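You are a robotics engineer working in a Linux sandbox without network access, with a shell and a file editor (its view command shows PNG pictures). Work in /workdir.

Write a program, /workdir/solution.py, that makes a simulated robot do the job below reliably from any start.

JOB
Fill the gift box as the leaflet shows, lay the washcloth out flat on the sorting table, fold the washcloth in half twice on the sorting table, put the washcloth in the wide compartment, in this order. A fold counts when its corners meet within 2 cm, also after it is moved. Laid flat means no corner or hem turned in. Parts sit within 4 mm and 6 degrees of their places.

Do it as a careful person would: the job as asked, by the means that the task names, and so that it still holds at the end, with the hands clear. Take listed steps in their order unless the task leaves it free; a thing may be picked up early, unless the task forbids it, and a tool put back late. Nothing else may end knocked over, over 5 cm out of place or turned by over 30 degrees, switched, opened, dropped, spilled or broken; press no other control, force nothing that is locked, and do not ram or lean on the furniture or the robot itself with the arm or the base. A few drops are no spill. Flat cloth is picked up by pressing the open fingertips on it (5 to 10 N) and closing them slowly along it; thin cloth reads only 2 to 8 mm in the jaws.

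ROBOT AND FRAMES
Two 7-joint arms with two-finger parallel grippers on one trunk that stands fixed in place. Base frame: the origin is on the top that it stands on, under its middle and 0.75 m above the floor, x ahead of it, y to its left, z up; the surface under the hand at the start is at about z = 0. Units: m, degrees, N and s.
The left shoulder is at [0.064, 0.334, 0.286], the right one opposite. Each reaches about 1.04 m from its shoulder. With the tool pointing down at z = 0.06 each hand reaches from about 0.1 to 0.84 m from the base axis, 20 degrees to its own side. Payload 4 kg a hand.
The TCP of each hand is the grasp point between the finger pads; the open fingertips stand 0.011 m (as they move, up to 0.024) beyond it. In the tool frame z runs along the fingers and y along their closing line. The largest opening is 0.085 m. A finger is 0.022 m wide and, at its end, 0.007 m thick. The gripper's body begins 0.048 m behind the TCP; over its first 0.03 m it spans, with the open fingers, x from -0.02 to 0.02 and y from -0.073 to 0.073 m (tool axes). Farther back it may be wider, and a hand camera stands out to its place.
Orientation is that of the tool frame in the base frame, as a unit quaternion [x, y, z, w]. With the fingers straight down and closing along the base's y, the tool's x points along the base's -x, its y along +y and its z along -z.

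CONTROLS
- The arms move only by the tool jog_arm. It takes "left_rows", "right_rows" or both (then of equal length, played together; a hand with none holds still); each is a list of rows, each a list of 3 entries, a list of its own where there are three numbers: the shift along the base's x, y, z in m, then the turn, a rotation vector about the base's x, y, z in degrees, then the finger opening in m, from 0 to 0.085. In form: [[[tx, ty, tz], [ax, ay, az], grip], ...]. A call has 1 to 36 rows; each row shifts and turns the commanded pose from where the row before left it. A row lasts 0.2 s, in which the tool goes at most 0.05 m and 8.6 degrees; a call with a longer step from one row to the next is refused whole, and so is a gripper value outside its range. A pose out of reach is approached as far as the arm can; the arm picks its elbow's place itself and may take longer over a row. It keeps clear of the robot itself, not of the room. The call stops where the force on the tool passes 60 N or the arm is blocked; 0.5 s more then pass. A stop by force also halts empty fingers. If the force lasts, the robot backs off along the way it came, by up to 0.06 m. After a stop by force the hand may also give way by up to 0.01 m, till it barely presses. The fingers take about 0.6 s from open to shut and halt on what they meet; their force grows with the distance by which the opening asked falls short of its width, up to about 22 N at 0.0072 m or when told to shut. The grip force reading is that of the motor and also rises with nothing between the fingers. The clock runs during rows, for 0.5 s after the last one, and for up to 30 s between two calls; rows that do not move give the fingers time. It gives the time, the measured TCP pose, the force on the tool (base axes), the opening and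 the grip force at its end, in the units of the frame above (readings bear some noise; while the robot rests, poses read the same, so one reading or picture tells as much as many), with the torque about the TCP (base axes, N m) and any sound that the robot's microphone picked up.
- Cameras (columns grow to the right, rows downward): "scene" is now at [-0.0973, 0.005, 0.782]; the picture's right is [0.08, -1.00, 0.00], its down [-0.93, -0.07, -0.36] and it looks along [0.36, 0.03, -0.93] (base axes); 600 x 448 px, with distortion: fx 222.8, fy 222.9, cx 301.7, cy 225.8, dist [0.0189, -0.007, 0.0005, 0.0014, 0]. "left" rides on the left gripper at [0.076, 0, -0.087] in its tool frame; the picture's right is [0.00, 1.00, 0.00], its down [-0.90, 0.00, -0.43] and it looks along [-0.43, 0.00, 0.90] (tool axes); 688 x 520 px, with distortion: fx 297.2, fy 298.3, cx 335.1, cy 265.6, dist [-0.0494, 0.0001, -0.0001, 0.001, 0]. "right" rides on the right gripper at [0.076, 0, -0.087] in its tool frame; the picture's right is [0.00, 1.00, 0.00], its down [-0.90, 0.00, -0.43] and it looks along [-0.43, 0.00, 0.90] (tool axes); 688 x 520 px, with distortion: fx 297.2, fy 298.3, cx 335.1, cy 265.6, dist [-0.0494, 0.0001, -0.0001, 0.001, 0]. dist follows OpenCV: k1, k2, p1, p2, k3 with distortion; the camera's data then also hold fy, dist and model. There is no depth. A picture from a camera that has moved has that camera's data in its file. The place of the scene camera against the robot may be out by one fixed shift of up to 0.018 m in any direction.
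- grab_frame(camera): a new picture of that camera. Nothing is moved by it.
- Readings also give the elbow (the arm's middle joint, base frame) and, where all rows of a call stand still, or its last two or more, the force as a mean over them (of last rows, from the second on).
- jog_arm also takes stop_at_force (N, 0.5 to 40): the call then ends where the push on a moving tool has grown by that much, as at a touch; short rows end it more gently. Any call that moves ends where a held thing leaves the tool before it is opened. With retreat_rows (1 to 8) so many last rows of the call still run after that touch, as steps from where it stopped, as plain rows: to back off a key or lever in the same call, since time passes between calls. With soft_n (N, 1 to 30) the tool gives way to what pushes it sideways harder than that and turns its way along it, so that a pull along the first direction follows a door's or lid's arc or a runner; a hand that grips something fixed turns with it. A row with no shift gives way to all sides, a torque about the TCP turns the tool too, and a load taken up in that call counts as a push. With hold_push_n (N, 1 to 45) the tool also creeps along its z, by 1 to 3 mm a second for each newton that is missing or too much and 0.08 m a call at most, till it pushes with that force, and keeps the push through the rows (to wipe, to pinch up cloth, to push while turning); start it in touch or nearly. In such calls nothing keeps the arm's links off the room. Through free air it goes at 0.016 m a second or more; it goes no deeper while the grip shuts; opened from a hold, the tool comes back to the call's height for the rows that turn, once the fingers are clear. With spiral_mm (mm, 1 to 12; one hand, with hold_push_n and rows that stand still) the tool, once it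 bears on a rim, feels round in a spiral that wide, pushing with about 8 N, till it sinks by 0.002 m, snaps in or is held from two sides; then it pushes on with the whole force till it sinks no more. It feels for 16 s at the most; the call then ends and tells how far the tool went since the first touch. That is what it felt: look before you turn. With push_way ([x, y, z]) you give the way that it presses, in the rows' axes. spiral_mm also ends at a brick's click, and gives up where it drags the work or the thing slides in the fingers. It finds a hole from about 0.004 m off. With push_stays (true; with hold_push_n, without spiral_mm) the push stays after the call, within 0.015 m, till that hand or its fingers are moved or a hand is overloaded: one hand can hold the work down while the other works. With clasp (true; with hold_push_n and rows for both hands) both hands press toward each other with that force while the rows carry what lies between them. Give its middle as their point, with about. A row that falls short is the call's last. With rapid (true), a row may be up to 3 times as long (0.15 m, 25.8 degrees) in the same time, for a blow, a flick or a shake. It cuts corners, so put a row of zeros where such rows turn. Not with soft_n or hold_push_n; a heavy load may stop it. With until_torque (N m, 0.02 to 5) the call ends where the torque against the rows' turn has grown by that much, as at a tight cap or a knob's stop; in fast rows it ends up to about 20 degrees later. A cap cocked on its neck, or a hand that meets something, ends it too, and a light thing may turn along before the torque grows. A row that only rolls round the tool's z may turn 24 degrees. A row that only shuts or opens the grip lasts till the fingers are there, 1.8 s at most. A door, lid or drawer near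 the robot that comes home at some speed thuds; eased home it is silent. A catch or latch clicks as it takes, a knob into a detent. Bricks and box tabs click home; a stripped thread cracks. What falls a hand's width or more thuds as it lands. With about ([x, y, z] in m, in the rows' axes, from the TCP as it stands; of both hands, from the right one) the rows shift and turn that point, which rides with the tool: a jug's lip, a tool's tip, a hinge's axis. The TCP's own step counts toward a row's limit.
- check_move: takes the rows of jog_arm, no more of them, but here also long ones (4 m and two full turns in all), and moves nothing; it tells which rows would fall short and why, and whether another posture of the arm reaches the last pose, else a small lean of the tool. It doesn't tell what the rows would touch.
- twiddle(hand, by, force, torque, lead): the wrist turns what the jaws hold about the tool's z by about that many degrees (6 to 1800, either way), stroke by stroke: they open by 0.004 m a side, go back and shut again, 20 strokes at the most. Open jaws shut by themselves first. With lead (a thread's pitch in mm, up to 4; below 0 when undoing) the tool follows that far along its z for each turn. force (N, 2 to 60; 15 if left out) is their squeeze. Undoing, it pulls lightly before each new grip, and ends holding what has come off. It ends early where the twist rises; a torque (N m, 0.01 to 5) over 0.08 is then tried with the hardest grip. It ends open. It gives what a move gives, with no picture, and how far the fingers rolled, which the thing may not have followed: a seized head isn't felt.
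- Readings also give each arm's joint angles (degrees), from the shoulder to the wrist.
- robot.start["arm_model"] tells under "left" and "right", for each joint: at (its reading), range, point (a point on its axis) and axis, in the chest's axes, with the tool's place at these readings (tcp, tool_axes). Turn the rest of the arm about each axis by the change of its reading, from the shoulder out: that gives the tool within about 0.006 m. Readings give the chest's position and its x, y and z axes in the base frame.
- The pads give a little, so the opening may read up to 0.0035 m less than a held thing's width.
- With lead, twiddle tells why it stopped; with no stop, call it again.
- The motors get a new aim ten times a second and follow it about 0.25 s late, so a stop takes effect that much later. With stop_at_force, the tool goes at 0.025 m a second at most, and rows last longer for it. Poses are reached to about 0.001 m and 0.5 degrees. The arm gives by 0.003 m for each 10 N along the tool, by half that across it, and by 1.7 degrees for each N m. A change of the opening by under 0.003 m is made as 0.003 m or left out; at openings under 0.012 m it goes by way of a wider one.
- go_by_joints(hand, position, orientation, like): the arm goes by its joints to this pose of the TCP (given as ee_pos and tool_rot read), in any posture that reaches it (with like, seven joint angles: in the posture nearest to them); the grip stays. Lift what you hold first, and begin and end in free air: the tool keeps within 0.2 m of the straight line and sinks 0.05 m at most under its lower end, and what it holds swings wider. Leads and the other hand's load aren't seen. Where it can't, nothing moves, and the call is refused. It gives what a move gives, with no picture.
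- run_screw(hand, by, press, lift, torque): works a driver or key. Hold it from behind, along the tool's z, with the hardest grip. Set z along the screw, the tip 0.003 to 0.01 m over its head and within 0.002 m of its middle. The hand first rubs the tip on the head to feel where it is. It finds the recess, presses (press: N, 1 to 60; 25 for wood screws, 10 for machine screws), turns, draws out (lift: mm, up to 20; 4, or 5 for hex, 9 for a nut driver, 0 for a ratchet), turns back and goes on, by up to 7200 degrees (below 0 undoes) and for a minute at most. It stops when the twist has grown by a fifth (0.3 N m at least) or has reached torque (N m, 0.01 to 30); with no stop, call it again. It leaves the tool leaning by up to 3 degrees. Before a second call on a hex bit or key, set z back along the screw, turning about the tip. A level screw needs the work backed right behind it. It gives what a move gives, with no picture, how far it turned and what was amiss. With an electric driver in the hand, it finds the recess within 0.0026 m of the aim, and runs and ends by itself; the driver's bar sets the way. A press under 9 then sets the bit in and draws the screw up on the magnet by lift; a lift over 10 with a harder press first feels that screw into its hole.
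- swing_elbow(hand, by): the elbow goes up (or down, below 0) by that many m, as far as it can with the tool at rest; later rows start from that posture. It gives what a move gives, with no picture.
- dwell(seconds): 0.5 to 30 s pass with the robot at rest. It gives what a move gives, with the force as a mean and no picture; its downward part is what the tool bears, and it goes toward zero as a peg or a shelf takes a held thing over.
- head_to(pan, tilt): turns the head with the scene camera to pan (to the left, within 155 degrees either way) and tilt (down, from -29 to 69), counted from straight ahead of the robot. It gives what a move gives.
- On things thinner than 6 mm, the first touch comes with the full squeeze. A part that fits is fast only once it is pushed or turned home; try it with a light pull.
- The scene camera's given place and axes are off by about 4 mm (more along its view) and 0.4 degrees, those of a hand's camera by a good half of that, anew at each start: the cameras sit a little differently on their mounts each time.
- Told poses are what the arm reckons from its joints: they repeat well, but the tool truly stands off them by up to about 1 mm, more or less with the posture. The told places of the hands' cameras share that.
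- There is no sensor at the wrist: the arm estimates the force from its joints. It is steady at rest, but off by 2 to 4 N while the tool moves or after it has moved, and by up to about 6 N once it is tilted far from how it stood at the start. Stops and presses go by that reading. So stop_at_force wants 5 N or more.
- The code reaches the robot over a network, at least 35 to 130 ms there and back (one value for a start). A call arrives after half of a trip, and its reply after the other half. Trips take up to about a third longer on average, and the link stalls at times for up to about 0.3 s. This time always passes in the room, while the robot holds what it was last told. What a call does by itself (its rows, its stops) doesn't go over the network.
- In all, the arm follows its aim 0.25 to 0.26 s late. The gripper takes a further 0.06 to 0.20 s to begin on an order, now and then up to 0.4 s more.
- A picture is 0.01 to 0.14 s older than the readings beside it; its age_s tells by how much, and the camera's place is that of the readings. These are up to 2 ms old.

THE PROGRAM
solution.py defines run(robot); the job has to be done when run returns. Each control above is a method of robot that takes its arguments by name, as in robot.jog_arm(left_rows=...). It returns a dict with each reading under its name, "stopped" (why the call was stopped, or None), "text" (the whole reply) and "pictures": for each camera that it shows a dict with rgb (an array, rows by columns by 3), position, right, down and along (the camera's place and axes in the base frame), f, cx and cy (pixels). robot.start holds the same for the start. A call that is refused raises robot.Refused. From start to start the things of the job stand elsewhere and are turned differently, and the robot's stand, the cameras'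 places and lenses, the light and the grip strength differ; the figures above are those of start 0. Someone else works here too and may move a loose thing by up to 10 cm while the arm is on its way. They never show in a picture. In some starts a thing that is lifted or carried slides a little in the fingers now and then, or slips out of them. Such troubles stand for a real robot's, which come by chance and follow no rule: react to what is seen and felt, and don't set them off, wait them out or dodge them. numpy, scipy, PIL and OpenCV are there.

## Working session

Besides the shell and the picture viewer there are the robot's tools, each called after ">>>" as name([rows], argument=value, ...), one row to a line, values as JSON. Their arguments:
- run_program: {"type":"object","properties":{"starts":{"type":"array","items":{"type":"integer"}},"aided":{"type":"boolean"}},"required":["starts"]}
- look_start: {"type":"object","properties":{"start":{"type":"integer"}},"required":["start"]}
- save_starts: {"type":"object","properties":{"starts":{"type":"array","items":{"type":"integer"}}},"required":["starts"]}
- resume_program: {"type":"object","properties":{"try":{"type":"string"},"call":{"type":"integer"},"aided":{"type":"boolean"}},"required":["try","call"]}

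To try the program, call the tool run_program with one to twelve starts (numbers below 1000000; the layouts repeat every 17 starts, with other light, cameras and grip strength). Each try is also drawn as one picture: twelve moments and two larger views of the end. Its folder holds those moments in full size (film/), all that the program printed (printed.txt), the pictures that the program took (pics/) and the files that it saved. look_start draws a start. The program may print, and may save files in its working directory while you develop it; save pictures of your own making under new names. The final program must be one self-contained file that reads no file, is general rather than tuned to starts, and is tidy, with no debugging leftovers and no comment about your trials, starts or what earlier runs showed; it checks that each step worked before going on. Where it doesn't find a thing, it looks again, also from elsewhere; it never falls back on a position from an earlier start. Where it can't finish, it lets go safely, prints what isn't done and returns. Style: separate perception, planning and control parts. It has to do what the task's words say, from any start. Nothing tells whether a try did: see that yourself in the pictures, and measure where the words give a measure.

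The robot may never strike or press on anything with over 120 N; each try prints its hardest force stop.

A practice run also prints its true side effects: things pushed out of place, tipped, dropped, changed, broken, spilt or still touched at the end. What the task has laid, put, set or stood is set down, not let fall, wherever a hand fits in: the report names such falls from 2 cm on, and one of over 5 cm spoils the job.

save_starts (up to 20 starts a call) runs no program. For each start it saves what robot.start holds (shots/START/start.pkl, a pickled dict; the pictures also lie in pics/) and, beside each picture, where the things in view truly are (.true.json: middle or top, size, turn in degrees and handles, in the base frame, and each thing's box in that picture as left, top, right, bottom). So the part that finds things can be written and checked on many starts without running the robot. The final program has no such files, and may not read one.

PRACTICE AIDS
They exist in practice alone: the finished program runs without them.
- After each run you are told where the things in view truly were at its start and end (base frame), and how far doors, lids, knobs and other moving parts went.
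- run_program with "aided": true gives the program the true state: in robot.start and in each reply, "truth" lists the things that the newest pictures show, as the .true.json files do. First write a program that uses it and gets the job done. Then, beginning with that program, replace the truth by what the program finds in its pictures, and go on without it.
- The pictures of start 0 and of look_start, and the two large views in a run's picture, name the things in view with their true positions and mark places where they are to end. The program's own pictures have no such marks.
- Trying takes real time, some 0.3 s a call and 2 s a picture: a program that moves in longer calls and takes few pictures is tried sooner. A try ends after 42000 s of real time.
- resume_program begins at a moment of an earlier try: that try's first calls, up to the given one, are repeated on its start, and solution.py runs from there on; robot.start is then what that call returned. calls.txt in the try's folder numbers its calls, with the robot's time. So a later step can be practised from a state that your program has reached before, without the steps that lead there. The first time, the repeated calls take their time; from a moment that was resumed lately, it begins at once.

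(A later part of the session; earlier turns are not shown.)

```bash
cd /workdir && python3 - <<'E'
import cv2,glob,numpy as np
L=[('166_start272',44),('166_start272',46),('166_start273',51),('166_start273',56),('166_start282',127),('166_start282',125)]
ims=[]
for d,n in L:
    f=glob.glob('runs/%s/pics/%03d_*.png'%(d,n))[0]; im=cv2.imread(f); im=cv2.convertScaleAbs(im,alpha=1.4); cv2.putText(im,'%s %d'%(d[-3:],n),(5,20),0,0.7,(0,255,255),2); ims.append(im)
cv2.imwrite('tmp/a.png',np.vstack([np.hstack(ims[k:k+2]) for k in range(0,len(ims),2)]))
E
cat src/f_parts.py src/j_room.py; grep -l "strip is not in sight" runs/1[45]*/printed.txt
```

```text
# ======================================================================================
# Perception: jars, strips and the leaflet's plan
# ======================================================================================

# Hue, its tolerance and the least saturation of each jar, under white light.
COLOURS = {"orange": (25, 12, 0.66), "yellow": (49, 11, 0.55), "green": (137, 30, 0.25),
           "blue": (217, 16, 0.36), "purple": (259, 23, 0.22), "pink": (329, 24, 0.2)}
ROUND = np.array([unit(angle) for angle in range(0, 361, 15)])
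LID_BORDER = Edges([(LID_RADIUS * a, LID_RADIUS * b, -unit(bearing(a + b)))
                    for a, b in zip(ROUND, ROUND[1:])])
JAR_HULL = np.concatenate([radius * ROUND[1:] - UP * depth for radius, depth in (
    (LID_RADIUS, 0), (JAR_RADIUS, 0.02), (JAR_RADIUS, 0.028), (JAR_RADIUS, JAR_HEIGHT))])


def white_of(view, box):
    """The colour in which this camera shows the white floor of the empty box."""
    floor = Grid(box, (-0.05, 0.05), (0.02, 0.1), 0.005).points(BOX_FLOOR)
    colour = np.median(view.sample(view.rgb, floor).reshape(-1, 3), axis=0)
    return colour / colour.mean()


def colour_mask(hsv, colour, pale=1.0):
    """`pale` scales the least saturation."""
    hue, tolerance, saturation = COLOURS[colour]
    return ((abs(wrap(hsv[..., 0] - hue)) < tolerance) & (hsv[..., 1] > pale * saturation)
            & (hsv[..., 2] > 0.05))


def patches(mask, least, thinnest=3):
    """Contours of the patches in `mask` that have at least so many pixels, without thin spurs."""
    disc = np.hypot(*np.indices((thinnest, thinnest)) - thinnest // 2) < thinnest / 2
    mask = cv2.morphologyEx(mask.astype(np.uint8), cv2.MORPH_OPEN, disc.astype(np.uint8))
    contours = cv2.findContours(mask, cv2.RETR_EXTERNAL, cv2.CHAIN_APPROX_NONE)[0]
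    return [contour[:, 0] for contour in contours if cv2.contourArea(contour) >= least]


def spot_jars(view, colour):
    """Rough places of the patches that have a jar's colour and size, the likeliest first."""
    found = []
    for pixels in patches(colour_mask(view.hsv, colour), 60):
        if view.rays(pixels)[:, 2].max() < -0.2:
            rim = view.on_level(pixels, 0.06)
            area = cv2.contourArea(rim[:, :2].astype(np.float32))
            if 0.0006 < area < 0.0045:
                found.append((abs(area - 0.002), rim.mean(0)))
    return [place for _, place in sorted(found, key=lambda pair: pair[0])]


def outline_jar(views, colour, place, lying=False):
    """The frame on the lid of the jar near `place`, by its coloured silhouette; or None.

    The lid and the shoulder have to fill the silhouette; label and shadow may hide the rest.
    A `lying` one is tried pointing all ways.
    """
    ways, reaches = ROUND[1:, :2].T, []
    for view in views:
        thinnest = 3 if lying else 1 + 2 * round(0.9 / math.dist(view.position, place))
        near = [pixels for pixels in patches(colour_mask(view.hsv, colour), 30, thinnest)
                if span(view.on_level(pixels.mean(0), 0.05)[0], place) < 0.06]
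        if not near:
            return None
        reaches.append((np.concatenate(near) @ ways).max(0) + 0.8)

    def frame(state):
        return Frame(state[:3], 0.0, at_height(state[3:], 0) * 1000).moved((0, 0, JAR_HEIGHT / 2))

    def misses(state):
        models = [view.project(frame(state).to_base(JAR_HULL)) @ ways for view in views]
        return np.concatenate([np.clip(reach, model[:-len(ways.T)].max(0), model.max(0)) - reach
                               for model, reach in zip(models, reaches)])

    def fit(centre, lean):
        state = guess = np.r_[centre, lean[:2] / 1000]
        for slack in (4, 1):
            state = least_squares(lambda s: np.r_[misses(s), (s - guess)[2:] / [0.004, 0.015, 0.015]],
                                  state, loss="cauchy", f_scale=slack, x_scale=0.01).x
        return (abs(misses(state)) < 1.5).mean(), frame(state)

    if lying:
        centre = views[0].on_level(2 * ways @ reaches[0] / len(ways.T), BOARD_TOP + JAR_RADIUS)[0]
        share, lid = max((fit(centre, 90 * unit(way)) for way in range(0, 360, 60)),
                         key=lambda pair: pair[0])
        DBG["share"] = share #DBG
        return lid if share > 0.87 and abs(lid.tilt - 90) < 25 else None
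    share, lid = fit(at_height(place, 0.038), np.zeros(3))
    DBG["share"] = share #DBG
    return lid if share > 0.55 else None


def fit_lid(views, colour, lid, play=(0.01, 0.01, 0.005, 0, 15, 15), least=18):
    """The frame on the jar's lid near `lid`, by the lid's rim and the jar's flanks; or None."""
    if lid is None or not all(lid_shows(view, colour, lid) for view in views):
        return None
    sights = []
    for view in views:
        unlike = view.log_rgb - np.median(view.sample(view.log_rgb, lid.to_base(0.01 * ROUND)), axis=0)
        ways = bearing(lid.to_local(view.position)) + np.r_[-108:-60:12, 60:108:12]
        flanks = Edges([(JAR_RADIUS * unit(way) - UP * 0.021, JAR_RADIUS * unit(way + 12) - UP * 0.021,
                         -unit(way + 6)) for way in ways])
        sights += [(view, -np.sqrt(np.linalg.norm(unlike, axis=2) + 0.3), LID_BORDER),
                   (view, -np.sqrt(2 * unlike.std(2) + 0.3), flanks)]
    fit = fit_edges(sights, lid, (0.004, 0.002, 0.001), 0.02, play)
    DBG["lid_fit"] = fit #DBG
    return fit.frame if fit.pieces > least * len(views) else None


def lid_shows(view, colour, lid):
    """Whether the colour, paled by glare or not, fills the middle of `lid`."""
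    coloured = colour_mask(view.hsv, colour, pale=0.85) & view.past_fingers
    return view.sample(coloured, lid.to_base(0.012 * ROUND)).mean() > 0.9


def strip_borders(length, seen_from):
    """Top and ends of the strip's face on its +v (1) or -v (-1) side."""
    u, v = length / 2, seen_from * STRIP_THICKNESS / 2
    return Edges([((0.004 - u, v, 0), (u - 0.004, v, 0), -UP)]
                 + [((side * u, v, -0.036), (side * u, v, -0.002), -side * unit(0))
                    for side in (-1, 1)], piece=0.008)


def fit_strip(view, length, strip):
    """The strip near `strip`, with the share of its silhouette that shows as the agreement."""
    edges = strip_borders(length, np.sign(strip.to_local(view.position)[1]))
    fit = fit_edges([(view, view.brown - 0.2 * view.log_rgb[..., 1], edges)], strip,
                    (0.005, 0.002, 0.001), 0.015)
    return replace(fit, agreement=fit.pieces / len(edges.points))


def spot_strip(view, length, centre, reach, box, least):
    """The frame on top of a strip that stands outside the narrow compartment, or None.

    Brown faces are tried in turn; `least` is the share of its silhouette that has to show.
    """
    u, heights = length / 2, (0.022, 0.032, 0.042)
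    marks = np.array([(x, 0, z, 1) for x in np.linspace(0.004 - u, u - 0.004, 12) for z in heights]
                     + [(x, 0, 0.058, -1.5) for x in np.linspace(-u, u, 12)]
                     + [(side * (u + 0.006), 0, z, -3) for side in (-1, 1) for z in heights])
    brown, fits = (view.brown - 0.12) * view.past_fingers, []

    def leave_out(frame, *sides):
        corners = view.project(frame.to_base(list(itertools.product(*sides))))
        cv2.fillConvexPoly(brown, cv2.convexHull(corners.astype(np.int32)), 0.0)

    leave_out(box, (-BOX_HALF[0], BOX_HALF[0]), (-BOX_HALF[1], DIVIDER), (0, BOX_RIM))
    while len(fits) < 5 and not any(fit.agreement > 0.85 for fit in fits):
        frame = search(view, brown, marks, centre, reach, range(-90, 90, 3), 0.002)
        frame.origin[2] = HOLDER_FLOOR + STRIP_HEIGHT
        fits.append(fit_strip(view, length, frame))
        leave_out(frame, (-u, u), (-0.003, 0.003), (-STRIP_HEIGHT, 0))
    best = max(fits, key=lambda fit: fit.agreement)
    DBG["strip_fit"] = best #DBG
    return best.frame if best.agreement > least else None


def strip_stands(view, length, strip):
    """Whether, seen at a slant, the card's brown ends where the top of `strip` is."""
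    side, along = np.sign(strip.to_local(view.position)[1]), np.linspace(-0.45, 0.45, 25) * length
    face, behind = (strip.to_base([(u, side * v, z) for u in along])
                    for v, z in ((0.002, -0.004), (-0.005, 0)))
    seen = view.sample(view.past_fingers, face) > 0.99
    contrast = view.sample(view.brown, face) - view.sample(view.brown, behind)
    DBG["stands"] = (seen.sum(), seen.any() and np.median(contrast[seen])) #DBG
    return seen.any() and np.median(contrast[seen]) > 0.04


def strip_swing(views, strip):
    """By how many degrees a short strip has swung in its slot, from the bright line of its top."""
    lines = np.array([[(u, v, 0) for u in np.r_[-0.048:-0.01:0.002, 0.012:0.05:0.002]]
                      for v in (-0.0027, 0, 0.0027)])

    def ridge(place):
        points = strip.moved((0, place[0], 0), place[1]).to_base(lines)
        left, top, right = np.hstack([view.sample(view.log_rgb[..., 0], points) for view in views])
        return np.tanh(3 * np.maximum(top - np.maximum(left, right), 0)).mean()

    DBG["ridge"] = max((round(float(ridge(pair)), 2), round(float(pair[0]), 4), pair[1]) for pair in itertools.product(np.linspace(-0.003, 0.003, 13), range(-12, 13))) #DBG
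    return max(itertools.product(np.linspace(-0.003, 0.003, 13), range(-12, 13)), key=ridge)[1]


def standing_lid(views, colour, lid):
    """The frame on the lid of a jar that stands in the cell under `lid`; or None."""
    found = fit_lid(views, colour, lid, (0.01, 0.01, 0, 0, 0, 0), least=10)
    DBG["stands"] = found and np.round(lid.to_local(found.origin) * 1e3, 1) #DBG
    return found if found and span(found.origin, lid.origin) < 0.008 else None


def read_plan(view, leaflet):
    """The colours in the leaflet's view from above: the row at the divider, then the outer one."""
    cell = 0.001
    u, up = np.meshgrid(np.arange(-LEAFLET_HALF_WIDTH, LEAFLET_HALF_WIDTH, cell),
                        np.arange(0, 0.15, cell))
    face = leaflet.to_base(u[..., None] * unit(0) + up[..., None] * FACE_UP)
    hsv = view.sample(view.hsv, face) * view.sample(view.past_fingers, face)[..., None]
    hsv[..., 0] = view.at_pixels(view.hsv[..., 0], view.project(face).round())
    hsv[..., 1] *= 1.25
    discs = {}
    for colour in COLOURS:
        circles = [(cv2.minEnclosingCircle(pixels), cv2.contourArea(pixels))
                   for pixels in patches(colour_mask(hsv, colour), 60)]
        discs[colour] = [np.array(centre) for (centre, radius), area in circles
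                         if area > 0.6 * math.pi * radius ** 2]
    for centres in itertools.product(*discs.values()):
        order = sorted(zip(discs, centres), key=lambda pair: -pair[1][1])
        rows = [sorted(row, key=lambda pair: pair[1][0]) for row in (order[:3], order[3:])]
        places = np.array([[centre for _, centre in row] for row in rows])
        if max(np.ptp(places[..., 0], axis=0).max(), np.ptp(places[..., 1], axis=1).max()) < 5:
            return [[colour for colour, _ in row] for row in rows]
    return None


# ======================================================================================
# Planning: room and reach
# ======================================================================================

PARKED = {"left": Pose(np.array([0.42, 0.12, 0.38]), 150.0, np.zeros(3), WIDE_OPEN),
          "right": Pose(np.array([0.25, -0.7, 0.28]), 135.0, np.zeros(3), WIDE_OPEN)}


@lru_cache
def hand_hull(opening):
    """Points on the outside of the gripper, its camera and the wrist, in the tool frame."""
    tip, half = finger_length(opening), opening / 2
    edge = np.array([[0.011, half + 0.007, tip], [0.011, half + 0.012, tip - 0.036],
                     [0.02, half + 0.029, tip - 0.041], [0.02, 0.063 + half / 4, -0.055],
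                     [0.02, 0.063 + half / 4, -0.065], [0.03, 0.045, -0.085]])
    finger = np.concatenate([np.linspace(a, b, count, endpoint=False)
                             for a, b, count in zip(edge, edge[1:], (8, 4, 4, 2, 4))] + [edge[-1:]])
    fingers = [finger * [x, y, 1] for x in (-1, -0.33, 0.33, 1) for y in (-1, 1)]
    blocks = [list(itertools.product(*sides)) for sides in (
        ((0.064, 0.098), (-0.016, 0.016), (-0.113, -0.08)),
        ((-0.056, -0.028), (-0.02, 0.02), (-0.117, -0.08)),
        ((0.078,), (-0.046, 0, 0.046), (-0.166, -0.14)))]
    wrist = [unit(angle) * POST_RADIUS + UP * z for angle in range(0, 360, 45)
             for z in np.arange(-0.31, -0.09, 0.035)]
    return np.concatenate(fingers + blocks + [wrist])


def block_distance(points, low, high):
    beyond = np.maximum(np.subtract(low, points), np.subtract(points, high))
    return np.linalg.norm(np.maximum(beyond, 0), axis=-1) + np.minimum(beyond.max(-1), 0)


def post_distance(points, foot, radius, height):
    aside = np.linalg.norm(points[..., :2] - np.asarray(foot)[:2], axis=-1) - radius
    return np.maximum(aside, points[..., 2] - height)


class Room:
    """What the hands and the cloth have to keep clear of."""

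    def __init__(self):
        self.leaflet = None
        self.box = None
        self.jars = {}
        self.partitions = []

    def move_box(self, box):
        """The jars share the board with the box."""
        self.jars = {colour: lid.carried(self.box, box) for colour, lid in self.jars.items()}
        self.box = box

    def note_packed(self, part):
        top = part.goal(self.box)
        if part.colour:
            self.jars[part.colour] = top
        else:
            ends = [top.at(side * part.length / 2, 0) for side in (-1, 1)]
            self.partitions.append(tuple(self.box.to_local(ends)))

    def over_box(self, point):
        return (abs(self.box.to_local(point)[:2]) < BOX_HALF).all()

    def among_jars(self, point):
        u, v, _ = self.box.to_local(point)
        return abs(u) < BOX_HALF[0] + 0.03 and -BOX_HALF[1] - 0.06 < v < DIVIDER

    @staticmethod
    def to_robot(points, reserve):
        mast = np.minimum(post_distance(points, (0, 0), POST_RADIUS, 0.06),
                          block_distance(points, (-0.1, -0.028, 0.05), (0.066, 0.028, 0.1)))
        pole = block_distance(points, (-0.12, -0.025, 0.1), (0.015, 0.025, 0.6))
        return np.minimum.reduce([mast, pole] + [
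            post_distance(points, SHOULDER[hand], POST_RADIUS, 0.33) - reserve for hand in HANDS])

    def to_leaflet(self, points):
        u, v, z = np.moveaxis(self.leaflet.to_local(points), -1, 0)
        front = (z * LEAFLET_RIDGE - v * LEAFLET_HEIGHT) / math.hypot(LEAFLET_RIDGE, LEAFLET_HEIGHT)
        faces = np.maximum.reduce([front, v - LEAFLET_DEPTH, z - LEAFLET_HEIGHT])
        side = abs(u) - LEAFLET_HALF_WIDTH
        return np.where((side > 0) & (faces > 0), np.hypot(side, faces), np.maximum(side, faces))

    def to_box(self, points):
        local = self.box.to_local(points)
        return np.minimum(
            block_distance(local, (*-BOX_HALF, -1), (*BOX_HALF, BOX_RIM)),
            block_distance(local, (*(-BOX_HALF - 0.012), -1), (*(BOX_HALF + 0.012), 0.02)))

    def to_walls(self, points):
        """Distance to the open box: its floor, its walls and the strips that are in it."""
        local = self.box.to_local(points)
        ends = [(start, end) for start, end, _ in box_walls()] + self.partitions
        return np.minimum.reduce([local[..., 2] - BOX_FLOOR] + [
            block_distance(local, np.minimum(start, end) - [0.002, 0.002, 1],
                           np.maximum(start, end) + [0.002, 0.002, 0]) for start, end in ends])

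    def distance(self, points, reserve=0.0, inside=False):
        points = np.asarray(points)
        distances = [self.to_robot(points, reserve)]
        if self.leaflet:
            distances.append(self.to_leaflet(points))
        if self.box:
            distances.append(self.to_walls(points) if inside else self.to_box(points))
        for lid in self.jars.values():
            local = lid.to_local(points)
            distances += [np.maximum(post_distance(local, (0, 0), radius, top), -JAR_HEIGHT - local[..., 2])
                          for radius, top in ((LID_RADIUS + 0.001, 0.0), (JAR_RADIUS, -0.016))]
        return np.minimum.reduce(distances)

    def clearance(self, *poses, inside=False):
        """Least room around the hand; the robot keeps a reserve of its own from its posts."""
        hulls = [pose.p + hand_hull(pose.grip) @ pose.rot.T for pose in poses]
        return self.distance(np.concatenate(hulls), 0.013, inside).min()


def in_reach(hand, pose):
    """Whether the arm, elbow up, can take the pose with the yaw as it is counted."""
    wrist = wrist_of(pose)
    if not 0.252 < math.dist(wrist, SHOULDER[hand]) < UPPER_ARM + FOREARM - 0.008:
        return False
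    forearm = (wrist - highest_elbow(hand, pose)) / FOREARM
    bend = math.degrees(math.acos(np.clip(forearm @ pose.rot[:, 2], -1, 1)))
    return bend < 114 and 10 < pose.yaw - wrist_bearing(hand, pose) < 350


def all_in_reach(hand, poses):
    """Whether the arm can also follow the ways from pose to pose."""
    return all(in_reach(hand, a.blend(b, share))
               for a, b in zip(poses, poses[1:]) for share in np.linspace(0, 1, 7))


def leans(most, step=5):
    """Level lean vectors up to `most` degrees, the smallest first."""
    return [np.zeros(3)] + [unit(way) * size for size in range(step, most + 1, step)
                            for way in range(0, 360, 30)]


def plan_pose(room, hand, tip, yaw, lean=(0, 0, 0), grips=(0.0,), margin=0.008, most=40):
    """The pose nearest to the wanted lean that has its fingertips at `tip`, or None."""
    for extra in leans(most):
        poses = [Pose.from_tip(tip, yaw, extra + lean, grip) for grip in grips]
        if in_reach(hand, poses[0]) and room.clearance(*poses) > margin:
            return poses[0]
    return None


def plan_view(room, hand, target, height, yaws):
    """An open hand whose camera is `height` above `target`, with it in the free part of the picture."""
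    for extra in leans(30):
        for yaw in yaws:
            pose = Pose(np.zeros(3), yaw, extra, WIDE_OPEN)
            camera = pose.rot @ [CAMERA_OFFSET, 0, -CAMERA_HEIGHT]
            sight = pose.rot @ [-0.14, 0, 1]
            pose = wound(hand, pose.shifted(target - camera - sight * height))
            if in_reach(hand, pose) and room.clearance(pose) > 0.025:
                return pose
    raise Failed("no place to look from")


def plan_route(room, start, goal, lowest=0.09):
    """Poses that lead from `start` to `goal` over whatever stands between."""
    def clear(a, b):
        return room.clearance(*(a.blend(b, share) for share in np.linspace(0, 1, 13)))

    need = min(0.025, room.clearance(start) - 0.003, room.clearance(goal) - 0.003)
    for height in np.arange(lowest, 0.4, 0.04):
        up = start.raised(max(0.0, height - start.p[2]))
        over = goal.raised(max(0.0, height - goal.p[2]))
        if clear(up, over) > need:
            break
    return [pose for pose, end in ((up, start), (over, goal)) if pose.p[2] > end.p[2]] + [goal]


def plan_detours(room, start, goal):
    """Routes that begin with a step aside, the roomiest first."""
    need = min(0.01, room.clearance(start) - 0.003)
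    asides = [start.shifted(0.06 * unit(way) + UP * rise)
              for rise in (0.04, 0.0) for way in range(0, 360, 45)]
    for aside in sorted(asides, key=room.clearance, reverse=True):
        if room.clearance(start.blend(aside, 0.5), aside) > need:
            yield [aside] + plan_route(room, aside, goal)


runs/148_start225/printed.txt
runs/152_start242/printed.txt
runs/159_start257/printed.txt
```

View /workdir/tmp/a.png

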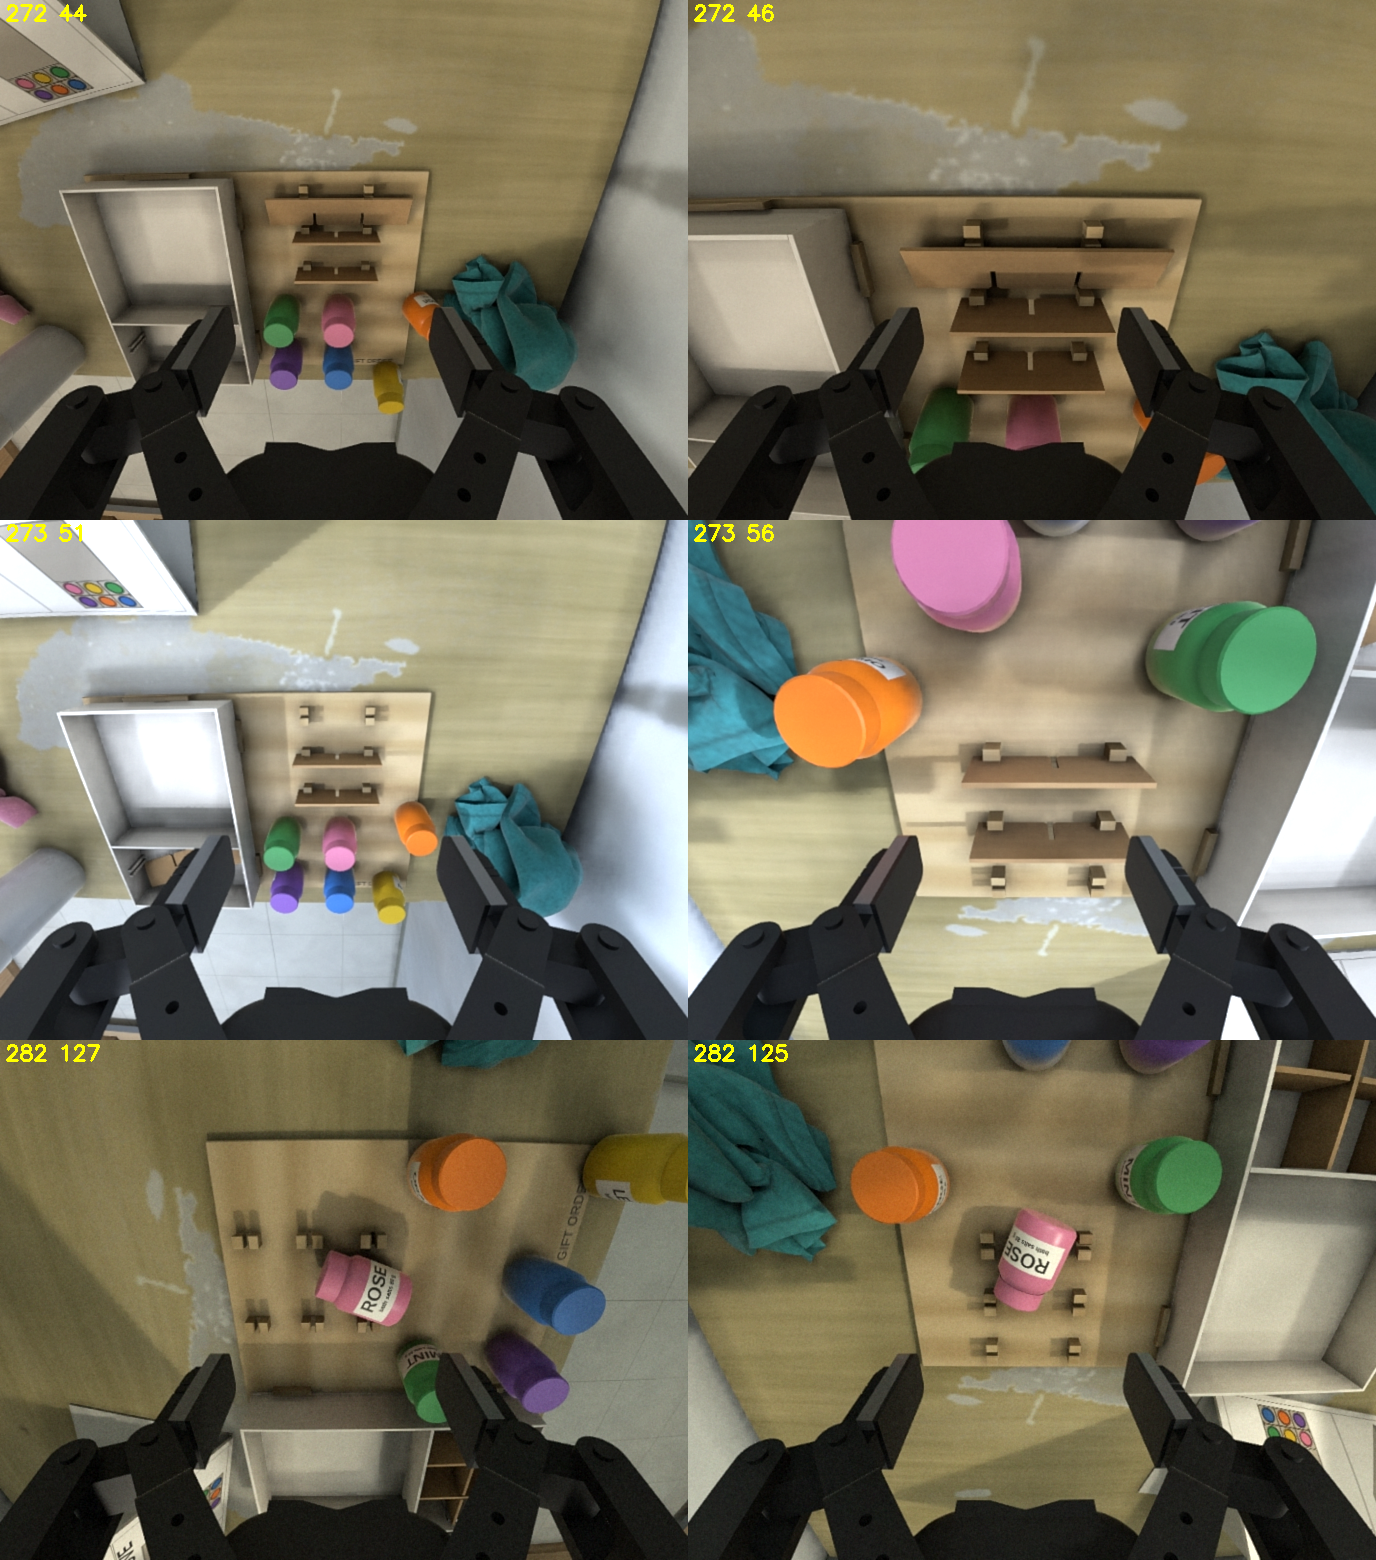

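```bash
cd /workdir && stat -c '%y %n' runs/166_*/calls.txt | cut -c12-19,36-; cat src/b_geometry.py src/d_view.py; sed -n 1,95p src/e_shapes.py
```

```text
00:00:00 runs/166_start271/calls.txt
00:00:00 runs/166_start272/calls.txt
00:00:00 runs/166_start273/calls.txt
00:00:00 runs/166_start274/calls.txt
00:00:00 runs/166_start275/calls.txt
00:00:00 runs/166_start276/calls.txt
00:00:00 runs/166_start277/calls.txt
00:00:00 runs/166_start278/calls.txt
00:00:00 runs/166_start279/calls.txt
00:00:00 runs/166_start280/calls.txt
00:00:00 runs/166_start281/calls.txt
00:00:00 runs/166_start282/calls.txt
# ======================================================================================
# Geometry
# ======================================================================================

UP = np.array([0.0, 0.0, 1.0])


def unit(angle):
    """Level unit vector at a bearing."""
    return np.array([math.cos(math.radians(angle)), math.sin(math.radians(angle)), 0.0])


def bearing(vector):
    return math.degrees(math.atan2(vector[1], vector[0]))


def wrap(angle, period=360.0):
    return (angle + period / 2) % period - period / 2


def at_height(point, z):
    return np.array([point[0], point[1], z])


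def span(a, b):
    """Level distance between two points."""
    return math.hypot(a[0] - b[0], a[1] - b[1])


def crossing(a, along_a, b, along_b):
    """Where two level lines meet."""
    return a + along_a * np.cross(b - a, along_b)[2] / (np.cross(along_a, along_b)[2] or 1e-9)


@dataclass
class Frame:
    """A frame with u along its yaw, v to the left of that and z up.

    `lean` is a level vector: the way its z leans, as long as the angle.
    """
    origin: np.ndarray
    yaw: float
    lean: np.ndarray = (0.0, 0.0, 0.0)

    @property
    def tilt(self):
        return math.hypot(*self.lean)

    @property
    def axes(self):
        level = np.array([unit(self.yaw), unit(self.yaw + 90), UP])
        if not self.tilt:
            return level
        return Rotation.from_rotvec(np.cross(UP, self.lean), degrees=True).apply(level)

    def moved(self, shift, turn=0.0, pitch=0.0, roll=0.0):
        """Shifted along its own axes, turned, and leant toward its u and its v."""
        return Frame(self.to_base(shift), self.yaw + turn,
                     self.lean + pitch * unit(self.yaw) + roll * unit(self.yaw + 90))

    def carried(self, old, new):
        """Where this frame gets to when what it stands on goes from `old` to `new`."""
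        return Frame(new.to_base(old.to_local(self.origin)), self.yaw + new.yaw - old.yaw, self.lean)

    def at(self, u, v, z=0.0):
        return self.to_base(np.array([u, v, z]))

    def to_base(self, points):
        return self.origin + np.asarray(points) @ self.axes

    def to_local(self, points):
        return (np.asarray(points) - self.origin) @ self.axes.T


def finger_length(opening):
    """How far the fingertips stand beyond the TCP."""
    return 0.024 - 0.013 * (opening / WIDE_OPEN) ** 2


@dataclass
class Pose:
    """A hand that points down, turned by `yaw` and then leant, with its opening.

    The camera sits on the side opposite to `yaw` and the fingers close square to it.
    `lean` is a level vector: the way the fingers point, as long as their angle.
    """
    p: np.ndarray
    yaw: float
    lean: np.ndarray = (0.0, 0.0, 0.0)
    grip: float = 0.0

    @property
    def rot(self):
        tilt = Rotation.from_rotvec(np.cross(self.lean, UP), degrees=True)
        turn = Rotation.from_euler("z", self.yaw, degrees=True)
        return (tilt * turn).as_matrix() @ np.diag([-1.0, 1.0, -1.0])

    @property
    def tip(self):
        return self.p + self.rot[:, 2] * finger_length(self.grip)

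    @classmethod
    def from_tip(cls, tip, yaw, lean=(0.0, 0.0, 0.0), grip=0.0):
        pose = cls(np.asarray(tip, float), yaw, np.asarray(lean, float), grip)
        return pose.shifted(-pose.rot[:, 2] * finger_length(grip))

    @classmethod
    def from_rotation(cls, p, rot, near_yaw, grip):
        way = rot[:, 2]
        lean = unit(bearing(way)) * math.degrees(math.acos(np.clip(-way[2], -1, 1)))
        upright = Rotation.from_rotvec(np.cross(UP, lean), degrees=True).apply(rot[:, 0])
        return cls(np.array(p, float), near_yaw + wrap(bearing(-upright) - near_yaw), lean, grip)

    def shifted(self, by):
        return replace(self, p=self.p + by)

    def raised(self, by):
        return self.shifted(UP * by)

    def opened(self, grip):
        return replace(self, grip=grip)

    def blend(self, other, share):
        def mix(a, b):
            return (1 - share) * np.asarray(a) + share * np.asarray(b)
        return Pose(mix(self.p, other.p), float(mix(self.yaw, other.yaw)),
                    mix(self.lean, other.lean), other.grip)


def turn_between(a, b):
    return Rotation.from_matrix(b.rot @ a.rot.T).as_rotvec(degrees=True)


def wrist_of(pose):
    return pose.p - WRIST_TO_TCP * pose.rot[:, 2]


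def highest_elbow(hand, pose):
    arm = wrist_of(pose) - SHOULDER[hand]
    length = np.linalg.norm(arm)
    along = arm / length
    across = UP - along * along[2]
    part = min(UPPER_ARM, (length ** 2 + UPPER_ARM ** 2 - FOREARM ** 2) / (2 * length))
    return (SHOULDER[hand] + along * part
            + across / np.linalg.norm(across) * math.sqrt(UPPER_ARM ** 2 - part ** 2))


def wrist_bearing(hand, pose):
    """Bearing of the wrist from the shoulder; the yaw has one turn of travel from there."""
    return bearing(wrist_of(pose) - SHOULDER[hand])


def wound(hand, pose):
    """The same pose with its yaw counted within the travel of the last joint."""
    start = wrist_bearing(hand, pose)
    return replace(pose, yaw=start + (pose.yaw - start) % 360)


# ======================================================================================
# Perception: cameras and colours
# ======================================================================================

class View:
    """A picture with its camera and, for a hand's camera, the opening of the fingers before it."""

    def __init__(self, picture, cast=np.ones(3), opening=WIDE_OPEN):
        self.rgb, self.cast, self.opening = np.asarray(picture["rgb"]), cast, opening
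        self.position = np.array(picture["position"], float)
        axes = np.array([picture[key] for key in ("right", "down", "along")], float)
        self.axes = Rotation.from_matrix(axes).as_matrix()
        self.matrix = np.array([[picture["f"], 0, picture["cx"]],
                                [0, picture.get("fy", picture["f"]), picture["cy"]], [0, 0, 1]])
        self.dist = np.array(picture.get("dist", np.zeros(5)), float)

    def remounted(self, error):
        """This view with its camera shifted (m) and turned (rad) in its own axes."""
        view = copy.copy(self)
        view.position = self.position + error[:3] @ self.axes
        view.axes = Rotation.from_rotvec(error[3:]).as_matrix().T @ self.axes
        return view

    def project(self, points):
        local = (np.asarray(points) - self.position) @ self.axes.T
        depth = np.maximum(local[..., 2], 1e-4)
        x, y = local[..., 0] / depth, local[..., 1] / depth
        k1, k2, p1, p2 = self.dist[:4]
        r2 = np.minimum(x * x + y * y, 4.0)
        k = 1 + k1 * r2 + k2 * r2 * r2
        x, y = (x * k + 2 * p1 * x * y + p2 * (r2 + 2 * x * x),
                y * k + p1 * (r2 + 2 * y * y) + 2 * p2 * x * y)
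        pixels = np.stack([x, y], -1) * np.diag(self.matrix)[:2] + self.matrix[:2, 2]
        return np.clip(pixels, -1e4, 1e4)

    def rays(self, pixels):
        flat = cv2.undistortPoints(np.array(pixels, float).reshape(-1, 1, 2), self.matrix, self.dist)
        return np.column_stack([flat.reshape(-1, 2), np.ones(len(flat))]) @ self.axes

    def on_level(self, pixels, z):
        """Where the pixels' rays meet the level at height z."""
        rays = self.rays(pixels)
        return self.position + rays * (z - self.position[2]) / rays[:, 2:]

    @cached_property
    def log_rgb(self):
        return np.log(cv2.GaussianBlur(self.rgb.astype(np.float32), (0, 0), 0.7) + 4)

    @cached_property
    def magenta(self):
        """Red and blue against green: little changed by shadow or by warm or cold light."""
        return self.log_rgb @ np.float32([1, -2, 1])

    @cached_property
    def past_fingers(self):
        """The part of the picture that the fingers leave free."""
        rows, columns = np.indices(self.rgb.shape[:2])
        if self.opening is None:
            return rows >= 0
        x = (columns - self.matrix[0, 2]) / self.matrix[0, 0]
        y = (rows - self.matrix[1, 2]) / self.matrix[1, 1]
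        if self.opening < 0.014:
            return y < np.maximum(0.11, 0.5 * abs(x))
        return (y < 0.11) | ((abs(x) < 0.3) & (y < 0.58))

    @cached_property
    def white(self):
        """The darkest channel, as a share of what is bright in the picture."""
        darkest = cv2.GaussianBlur(self.rgb.astype(np.float32), (0, 0), 0.6).min(2)
        return darkest / np.percentile(darkest, 95)

    @cached_property
    def hsv(self):
        """Hue (degrees), saturation and value, freed of the camera's colour cast."""
        neutral = cv2.GaussianBlur(self.rgb.astype(np.float32), (0, 0), 0.7) / (255 * self.cast)
        return cv2.cvtColor(neutral.astype(np.float32), cv2.COLOR_RGB2HSV)

    @cached_property
    def brown(self):
        """Red against green, which tells card from wood; dulled where a jar's colour shows."""
        red = cv2.GaussianBlur(self.log_rgb @ np.float32([1, -1, 0]), (0, 0), 0.7)
        red -= math.log(self.cast[0] / self.cast[1])
        gaudy = (self.hsv[..., 1] > 0.68) | (abs(wrap(self.hsv[..., 0] - 40)) > 35) | (red > 0.45)
        gaudy = cv2.morphologyEx(gaudy.astype(np.uint8), cv2.MORPH_OPEN, np.ones((5, 5)))
        return np.where(cv2.dilate(gaudy, np.ones((5, 5))), 0.12, np.clip(red, 0.08, 0.32))

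    @staticmethod
    def at_pixels(image, pixels):
        """Values of `image` at pixels; 0 outside."""
        flat = np.reshape(pixels, (-1, pixels.shape[-2], 2)).astype(np.float32)
        values = cv2.remap(np.asarray(image, np.float32), flat, None, cv2.INTER_LINEAR)
        return values.reshape(pixels.shape[:-1] + image.shape[2:])

    def sample(self, image, points):
        """Values of `image`, which is as large as the picture, at points in the room."""
        return self.at_pixels(image, self.project(points))


class Grid:
    """A raster on a level of the room, for pictures seen from straight above."""

    def __init__(self, frame, u_range, v_range, cell):
        self.frame, self.cell = frame, cell
        self.u, self.v = np.arange(*u_range, cell), np.arange(*v_range, cell)

    def points(self, z):
        u, v = np.meshgrid(self.u, self.v)
        return self.frame.to_base(np.stack([u, v, np.full_like(u, z)], -1))

    def to_base(self, cells, z=0.0):
        """Points in the room for (column, row) pairs."""
        local = np.asarray(cells, float) * self.cell + [self.u[0], self.v[0]]
        return self.frame.to_base(np.concatenate([local, np.full_like(local[..., :1], z)], -1))


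# ======================================================================================
# Perception: things of known shape
# ======================================================================================

def search(view, image, marks, centre, reach, yaws, cell=0.003):
    """Frame near `centre` at which `image` best agrees with `marks`, rows of u, v, z, weight."""
    rim = math.ceil(np.linalg.norm(marks[:, :2], axis=1).max() / cell) + 1
    count = 2 * round(reach / cell) + 1
    bounds = np.array([-(count // 2 + rim), count // 2 + rim + 0.5]) * cell
    grid = Grid(Frame(at_height(centre, 0), 0), bounds, bounds, cell)
    levels = {z: view.sample(image, grid.points(z)) for z in set(marks[:, 2])}
    best = (-np.inf, None)
    for yaw in yaws:
        offsets = (marks[:, :2] @ Frame(None, yaw).axes[:2, :2] / cell).round().astype(int) + rim
        score = sum(weight * levels[z][row:row + count, column:column + count]
                    for (column, row), (z, weight) in zip(offsets, marks[:, 2:].astype(float)))
        if score.max() > best[0]:
            row, column = np.unravel_index(score.argmax(), score.shape)
            best = score.max(), Frame(grid.to_base([column + rim, row + rim]), float(yaw))
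    return best[1]


class Edges:
    """Straight borders of a thing in its own frame, cut into short pieces."""

    def __init__(self, borders, piece=0.016):
        """`borders` holds start, end and the side on which the picture's values are higher."""
        points, inward = [], []
        for start, end, side in borders:
            count = max(1, round(math.dist(start, end) / piece))
            points += list(np.linspace(start, end, count * 9).reshape(count, 9, 3))
            inward += [side] * count
        self.points, self.inward = np.array(points), np.array(inward, float)

    def marks(self, gap):
        """Marks for `search`: on the thing and beside it, `gap` from each piece."""
        return np.concatenate([
            np.column_stack([(self.points[:, 4] + sign * gap * self.inward).round(3),
                             np.full(len(self.points), sign)]) for sign in (1, -1)])

    def sight(self, view, image, frame, reach, contrast):
        """Which pieces show within `reach` metres of their places, their pixels and normals."""
        points = frame.to_base(self.points)
        pixels = view.project(points)
        along = pixels[:, -1] - pixels[:, 0]
        normal = along[:, ::-1] * [1, -1] / (np.linalg.norm(along, axis=1)[:, None] + 1e-9)
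        inward = view.project(points[:, 4] + 0.001 * self.inward @ frame.axes) - pixels[:, 4]
        normal *= np.sign((normal * inward).sum(1))[:, None]
        most = max(2.0, reach * view.matrix[0, 0] / math.dist(points.mean((0, 1)), view.position))
        steps = np.arange(-most - 1.5, most + 1.6, 0.25)
        across = pixels[:, :, None] + steps[:, None] * normal[:, None, None]
        profiles = view.at_pixels(image, across).mean(1)
        rise = profiles[:, 8:] - profiles[:, :-8]
        peak = rise[:, 2:-2].argmax(1) + 2
        left, top, right = (rise[np.arange(len(rise)), peak + k] for k in (-2, 0, 2))
        shift = steps[peak + 4] + 0.25 * (right - left) / np.maximum(2 * top - left - right, 1e-9)
        in_view = view.at_pixels(view.past_fingers, across).min((1, 2)) > 0.99
        seen = in_view & (top > contrast) & (top >= np.maximum(left, right))
        return seen, in_view, pixels[:, 4] + shift[:, None] * normal, normal


@dataclass
class Fit:
    """A fitted frame, the error of the camera's mount, and how well the borders agree."""
    frame: Frame
    mount: np.ndarray
    agreement: float
    pieces: int


MOUNT_SPREAD = np.array([0.002, 0.002, 0.005, 0.004, 0.004, 0.004])
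LEVEL_PLAY, NO_PLAY = (0.02, 0.02, 0, 5, 0, 0), (0,) * 6


def fit_edges(sights, frame, reaches, contrast, play=LEVEL_PLAY, mount_free=False):
    """Move `frame` till the borders meet those in the pictures; `sights` are (view, image, edges).

    `play` tells how far the frame may be off, in the order of Frame.moved. The mount is held
    more firmly, since a rolled camera looks much like a turned thing.
    """
    spread = np.r_[play, MOUNT_SPREAD * mount_free]
    free = np.flatnonzero(spread)
    state, firmness = np.zeros(len(free)), np.where(free < len(play), 0.5, 3.0)

    def unpack(state):
        values = np.zeros(len(spread))
        values[free] = state * spread[free]
        return frame.moved(values[:3], *values[3:6]), values[6:]

    def misses(state, found):
        placed, mount = unpack(state)
        return np.concatenate([
            ((view.remounted(mount).project(placed.to_base(edges.points[seen, 4]))
              - pixels[seen]) * normal[seen]).sum(1)
            for (view, _, edges), (seen, _, pixels, normal) in zip(sights, found)])
```

```bash
cd /workdir && sed -n 28,72p src/c_control.py; sed -n 103,197p src/c_control.py; sed -n 1,50p src/n_worker.py; cat dev/data.py | head -40
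```

```text
        rot = Rotation.from_quat(self.reading[hand + "_tool_rot"]).as_matrix()
        return Pose.from_rotation(self.reading[hand + "_ee_pos"], rot, self.yaw[hand],
                                  self.grip[hand])

    def commanded(self, hand):
        """Where the next rows start: the last aim, unless the hand is plainly somewhere else."""
        aim, now = self.aim[hand], self.pose(hand)
        near = math.dist(aim.p, now.p) < 0.0012 and np.linalg.norm(turn_between(aim, now)) < 0.7
        return aim.opened(now.grip) if near else now

    def opening(self, hand):
        return self.reading[hand + "_opening"]

    def force(self, hand):
        return np.array(self.reading[hand + "_ft_force"])

    def grips_something(self, hand):
        return self.grip[hand] == 0 and self.opening(hand) > self.THINNEST

    def tips_apart(self):
        return np.linalg.norm(self.pose("left").tip - self.pose("right").tip)

    def _call(self, control, **arguments):
        try:
            return getattr(self.robot, control)(**arguments)
        except self.robot.Refused as refusal:
            raise Failed(f"{control} was refused: {refusal}") from refusal

    def look(self, camera):
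        reply = self._call("grab_frame", camera=camera)
        log_picture(self, camera, reply) #DBG
        view = View(reply["pictures"][camera], self.cast[camera], self.reading.get(camera + "_opening"))
        return view.remounted(self.mount[camera])

    def wait(self, seconds):
        self.reading = self._call("dwell", seconds=seconds)

    def _steps(self, paths, step):
        """Cut the hands' paths, played leg by leg together, into poses one row apart."""
        steps = {hand: [self.commanded(hand)] for hand in paths}
        for leg in zip(*paths.values()):
            starts = [poses[-1] for poses in steps.values()]
            count = max(math.ceil(max(
                np.linalg.norm(b.p - a.p) / step, 1e-6,
                math.hypot(abs(b.yaw - a.yaw) + 0.1 * np.linalg.norm(np.subtract(b.lean, a.lean)),
    def move(self, paths, step=0.045, **options):
        """Follow `paths` ({hand: [poses]}) at `step` metres a row; raises Stopped."""
        steps = self._steps(paths, step)
        for first in range(0, len(next(iter(steps.values()))) - 1, self.ROWS_PER_CALL):
            trouble = self._play({hand: poses[first:first + self.ROWS_PER_CALL + 1]
                                  for hand, poses in steps.items()}, **options)
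            if trouble:
                raise Stopped(trouble)

    def carry(self, paths, step):
        """Like move; arms that get in each other's way make for the goal again with raised elbows."""
        for hand in paths:
            self.raise_elbow(hand)
        try:
            self.move(paths, step)
        except Stopped:
            if self.reading["stopped"]:
                raise
            for hand in paths:
                self.raise_elbow(hand)
            self.move({hand: path[-1:] for hand, path in paths.items()}, step)

    def go(self, hand, *poses, step=0.045, **options):
        self.move({hand: list(poses)}, step, **options)

    def probe(self, goals, force=5.0, step=0.02):
        """Creep toward `goals` ({hand: pose}); True if a hand met resistance on the way."""
        return self._feel({hand: [goal] for hand, goal in goals.items()}, force, step)

    def creep(self, hand, poses, force, step=0.02):
        """Like probe, for one hand along several poses."""
        return self._feel({hand: poses}, force, step)

    def _feel(self, paths, force, step):
        try:
            self.move(paths, step, stop_at_force=force)
        except Stopped:
            if not self.reading["stopped"]:
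                raise
            return True
        return False

    def trim(self, hand):
        """Make up for what the hand lags behind its aim, sideways and in yaw."""
        aim, now = self.commanded(hand), self.pose(hand)
        self.go(hand, replace(aim, p=aim.p + at_height(aim.p - now.p, 0), yaw=2 * aim.yaw - now.yaw))
        self.aim[hand] = aim
        print("   trim", np.round(ab((aim.p - now.p) * 1e3), 1), "%.2f" % (aim.yaw - now.yaw), "->", np.round(ab((aim.p - self.pose(hand).p) * 1e3), 1), "%.2f" % (aim.yaw - self.pose(hand).yaw)) #DBG

    def press(self, hand, poses, force):
        """Play `poses`, one to a row, while the hand bears on what is under it."""
        now = self.pose(hand)
        poses = [pose.shifted(now.p - poses[0].p) for pose in poses]
        rows = [[(b.tip - a.tip).tolist(), [0.0, 0.0, 0.0], float(b.grip)]
                for a, b in zip(poses[:1] * 2 + poses, poses[:1] + poses)]
        self.reading = self._call("jog_arm", **{hand + "_rows": rows}, hold_push_n=force)
        self.grip[hand] = poses[-1].grip

    def raise_elbow(self, hand):
        """The elbow drifts over many moves, which would run the shoulder into its stop."""
        drift = math.dist(self.reading[hand + "_elbow"], highest_elbow(hand, self.pose(hand)))
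        if drift > 0.08:
            before = self.reading[hand + "_joint angles"] #DBG
            self.reading = self._call("swing_elbow", hand=hand, by=0.3)
            print("   elbow", hand, "%.3f -> %.3f" % (drift, math.dist(self.reading[hand + "_elbow"], highest_elbow(hand, self.pose(hand)))), before, self.reading[hand + "_joint angles"], ab(self.pose(hand).p)) #DBG

    def unwind(self, hand, pose):
        """Go to `pose` by the joints if the arm has rolled over; only for hands in free air."""
        there = math.dist(self.pose(hand).p, pose.p) < self.ARRIVED
        if there and abs(self.reading[hand + "_joint angles"][2]) < 45:
            return
        sign, way = (1 if hand == "right" else -1), wrist_bearing(hand, pose)
        print("   unwind", hand, self.reading[hand + "_joint angles"]) #DBG
        self.reading = self._call("go_by_joints", hand=hand, position=pose.p.tolist(),
                                  orientation=Rotation.from_matrix(pose.rot).as_quat().tolist(),
                                  like=[sign * way, 18, 0, 93, 0, 71, sign * (pose.yaw - way - 180)])
        print("   ->", self.reading[hand + "_joint angles"]) #DBG
        self.yaw[hand] = pose.yaw
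        self.aim[hand] = self.pose(hand)

    def set_grip(self, hand, opening):
        self.go(hand, self.commanded(hand).opened(opening))

    def can_follow(self, paths):
        """Ask the robot whether the paths are in reach and clear of its own body."""
        steps = self._steps(paths, 0.045)
        count = len(next(iter(steps.values()))) - 1
        picks = np.unique(np.linspace(0, count, min(count, 24) + 1).round().astype(int))
        rows = {hand + "_rows": self._rows([poses[k] for k in picks])
                for hand, poses in steps.items()}
        text = self._call("check_move", **rows)["text"]
        if "every row is in reach" not in text: print("   check:", text[:260]) #DBG
        return "every row is in reach" in text


# ======================================================================================
# The job: getting to know the table
# ======================================================================================

class Worker:
    """What the steps of the job share: the arms, the room and the ways between places."""

    def __init__(self, arms, room):
        self.arms, self.room = arms, room

    def travel(self, hand, goal, step=0.045):
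        """An arm that falls short gets a second go with its elbow raised, if need be by a detour."""
        arms = self.arms
        with suppress(Stopped):
            return arms.go(hand, *plan_route(self.room, arms.pose(hand), goal), step=step)
        arms.raise_elbow(hand)
        direct = plan_route(self.room, arms.pose(hand), goal)
        routes = itertools.chain([direct], plan_detours(self.room, arms.pose(hand), goal))
        arms.go(hand, *next((route for route in routes if arms.can_follow({hand: route})), direct), step=step)

    def park(self, hand):
        arms = self.arms
        if span(arms.pose(hand).p, PARKED[hand].p) < 0.02:
            return
        try:
            self.travel(hand, PARKED[hand])
        except Stopped:
            if self.room.clearance(arms.pose(hand)) < 0.1 or arms.pose(hand).p[2] < 0.2:
                raise
        arms.raise_elbow(hand)
        arms.unwind(hand, PARKED[hand])

    def look_from(self, hand, pose):
        self.travel(hand, pose)
        return self.arms.look(hand)

    def look_at(self, hand, target, height, yaws):
        """A picture of `target`, from as near to the best place as the arm gets.

        The fingers open to clear the view unless they hold something.
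        """
        pose = plan_view(self.room, hand, np.asarray(target), height, yaws)
        try:
            self.travel(hand, pose.opened(0.0) if self.arms.grips_something(hand) else pose)
        except Stopped:
            if self.arms.reading["stopped"]:
                raise
        return self.arms.look(hand)

    def follow_box(self, *views):
import sys,subprocess,pickle,glob,os
sys.path.insert(0,'/workdir/dev'); os.chdir('/workdir')
subprocess.run('echo "" | python3 dev/build.py - tmp/lib.py',shell=True)
exec(open('/workdir/tmp/lib.py').read())
def load(run,n):
    p=pickle.load(open(f'/workdir/runs/{run}/v{n:03d}.pkl','rb')); p['rgb']=cv2.imread(f'/workdir/runs/{run}/v{n:03d}.png')[:,:,::-1].copy()
    v=View(p); T={}
    for t in p['truth'] or []: T.setdefault(t['name'],[]).append(t)
    v.T=T; v.meta=p; return v
RUNS=['039_start%d'%s for s in (0,3,27,48,67,77)]
def show(v,pts=(),gain=1.6,col=(0,255,0)):
    im=cv2.convertScaleAbs(v.rgb[:,:,::-1].copy(),alpha=gain)
    for q in v.project(np.reshape(pts,(-1,3))): cv2.circle(im,tuple((q*16).astype(int).tolist()),12,col,-1,cv2.LINE_AA,4)
    return im
from mont import mont
def calibrated(r):
    V={n:load(r,n) for n in range(1,12)}
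    g=fit_box([V[n] for n in (1,2,3,4)],spot_box(V[1],(0.38,-0.5)).frame,mount_free=True)
    l=fit_box([V[11]],g.frame,NO_PLAY,True)
    V={n:load(r,n) for n in range(1,12)}
    V={n:v.remounted(g.mount if n<9 else l.mount) for n,v in V.items()}
    cr,cl=white_of(V[2],g.frame),white_of(V[11],g.frame)
    for n,v in V.items(): v.cast=cr if n<9 else cl
    return V,g.frame
np.set_printoptions(precision=1,suppress=True,linewidth=200)
def seen(run,n):
    v=load(run,n); v.cast=v.meta['cast']; w=v.remounted(v.meta['mount']); return w
def gray(a,lo,hi): return cv2.cvtColor((np.clip((a-lo)/(hi-lo),0,1)*255).astype(np.uint8),cv2.COLOR_GRAY2BGR)
```

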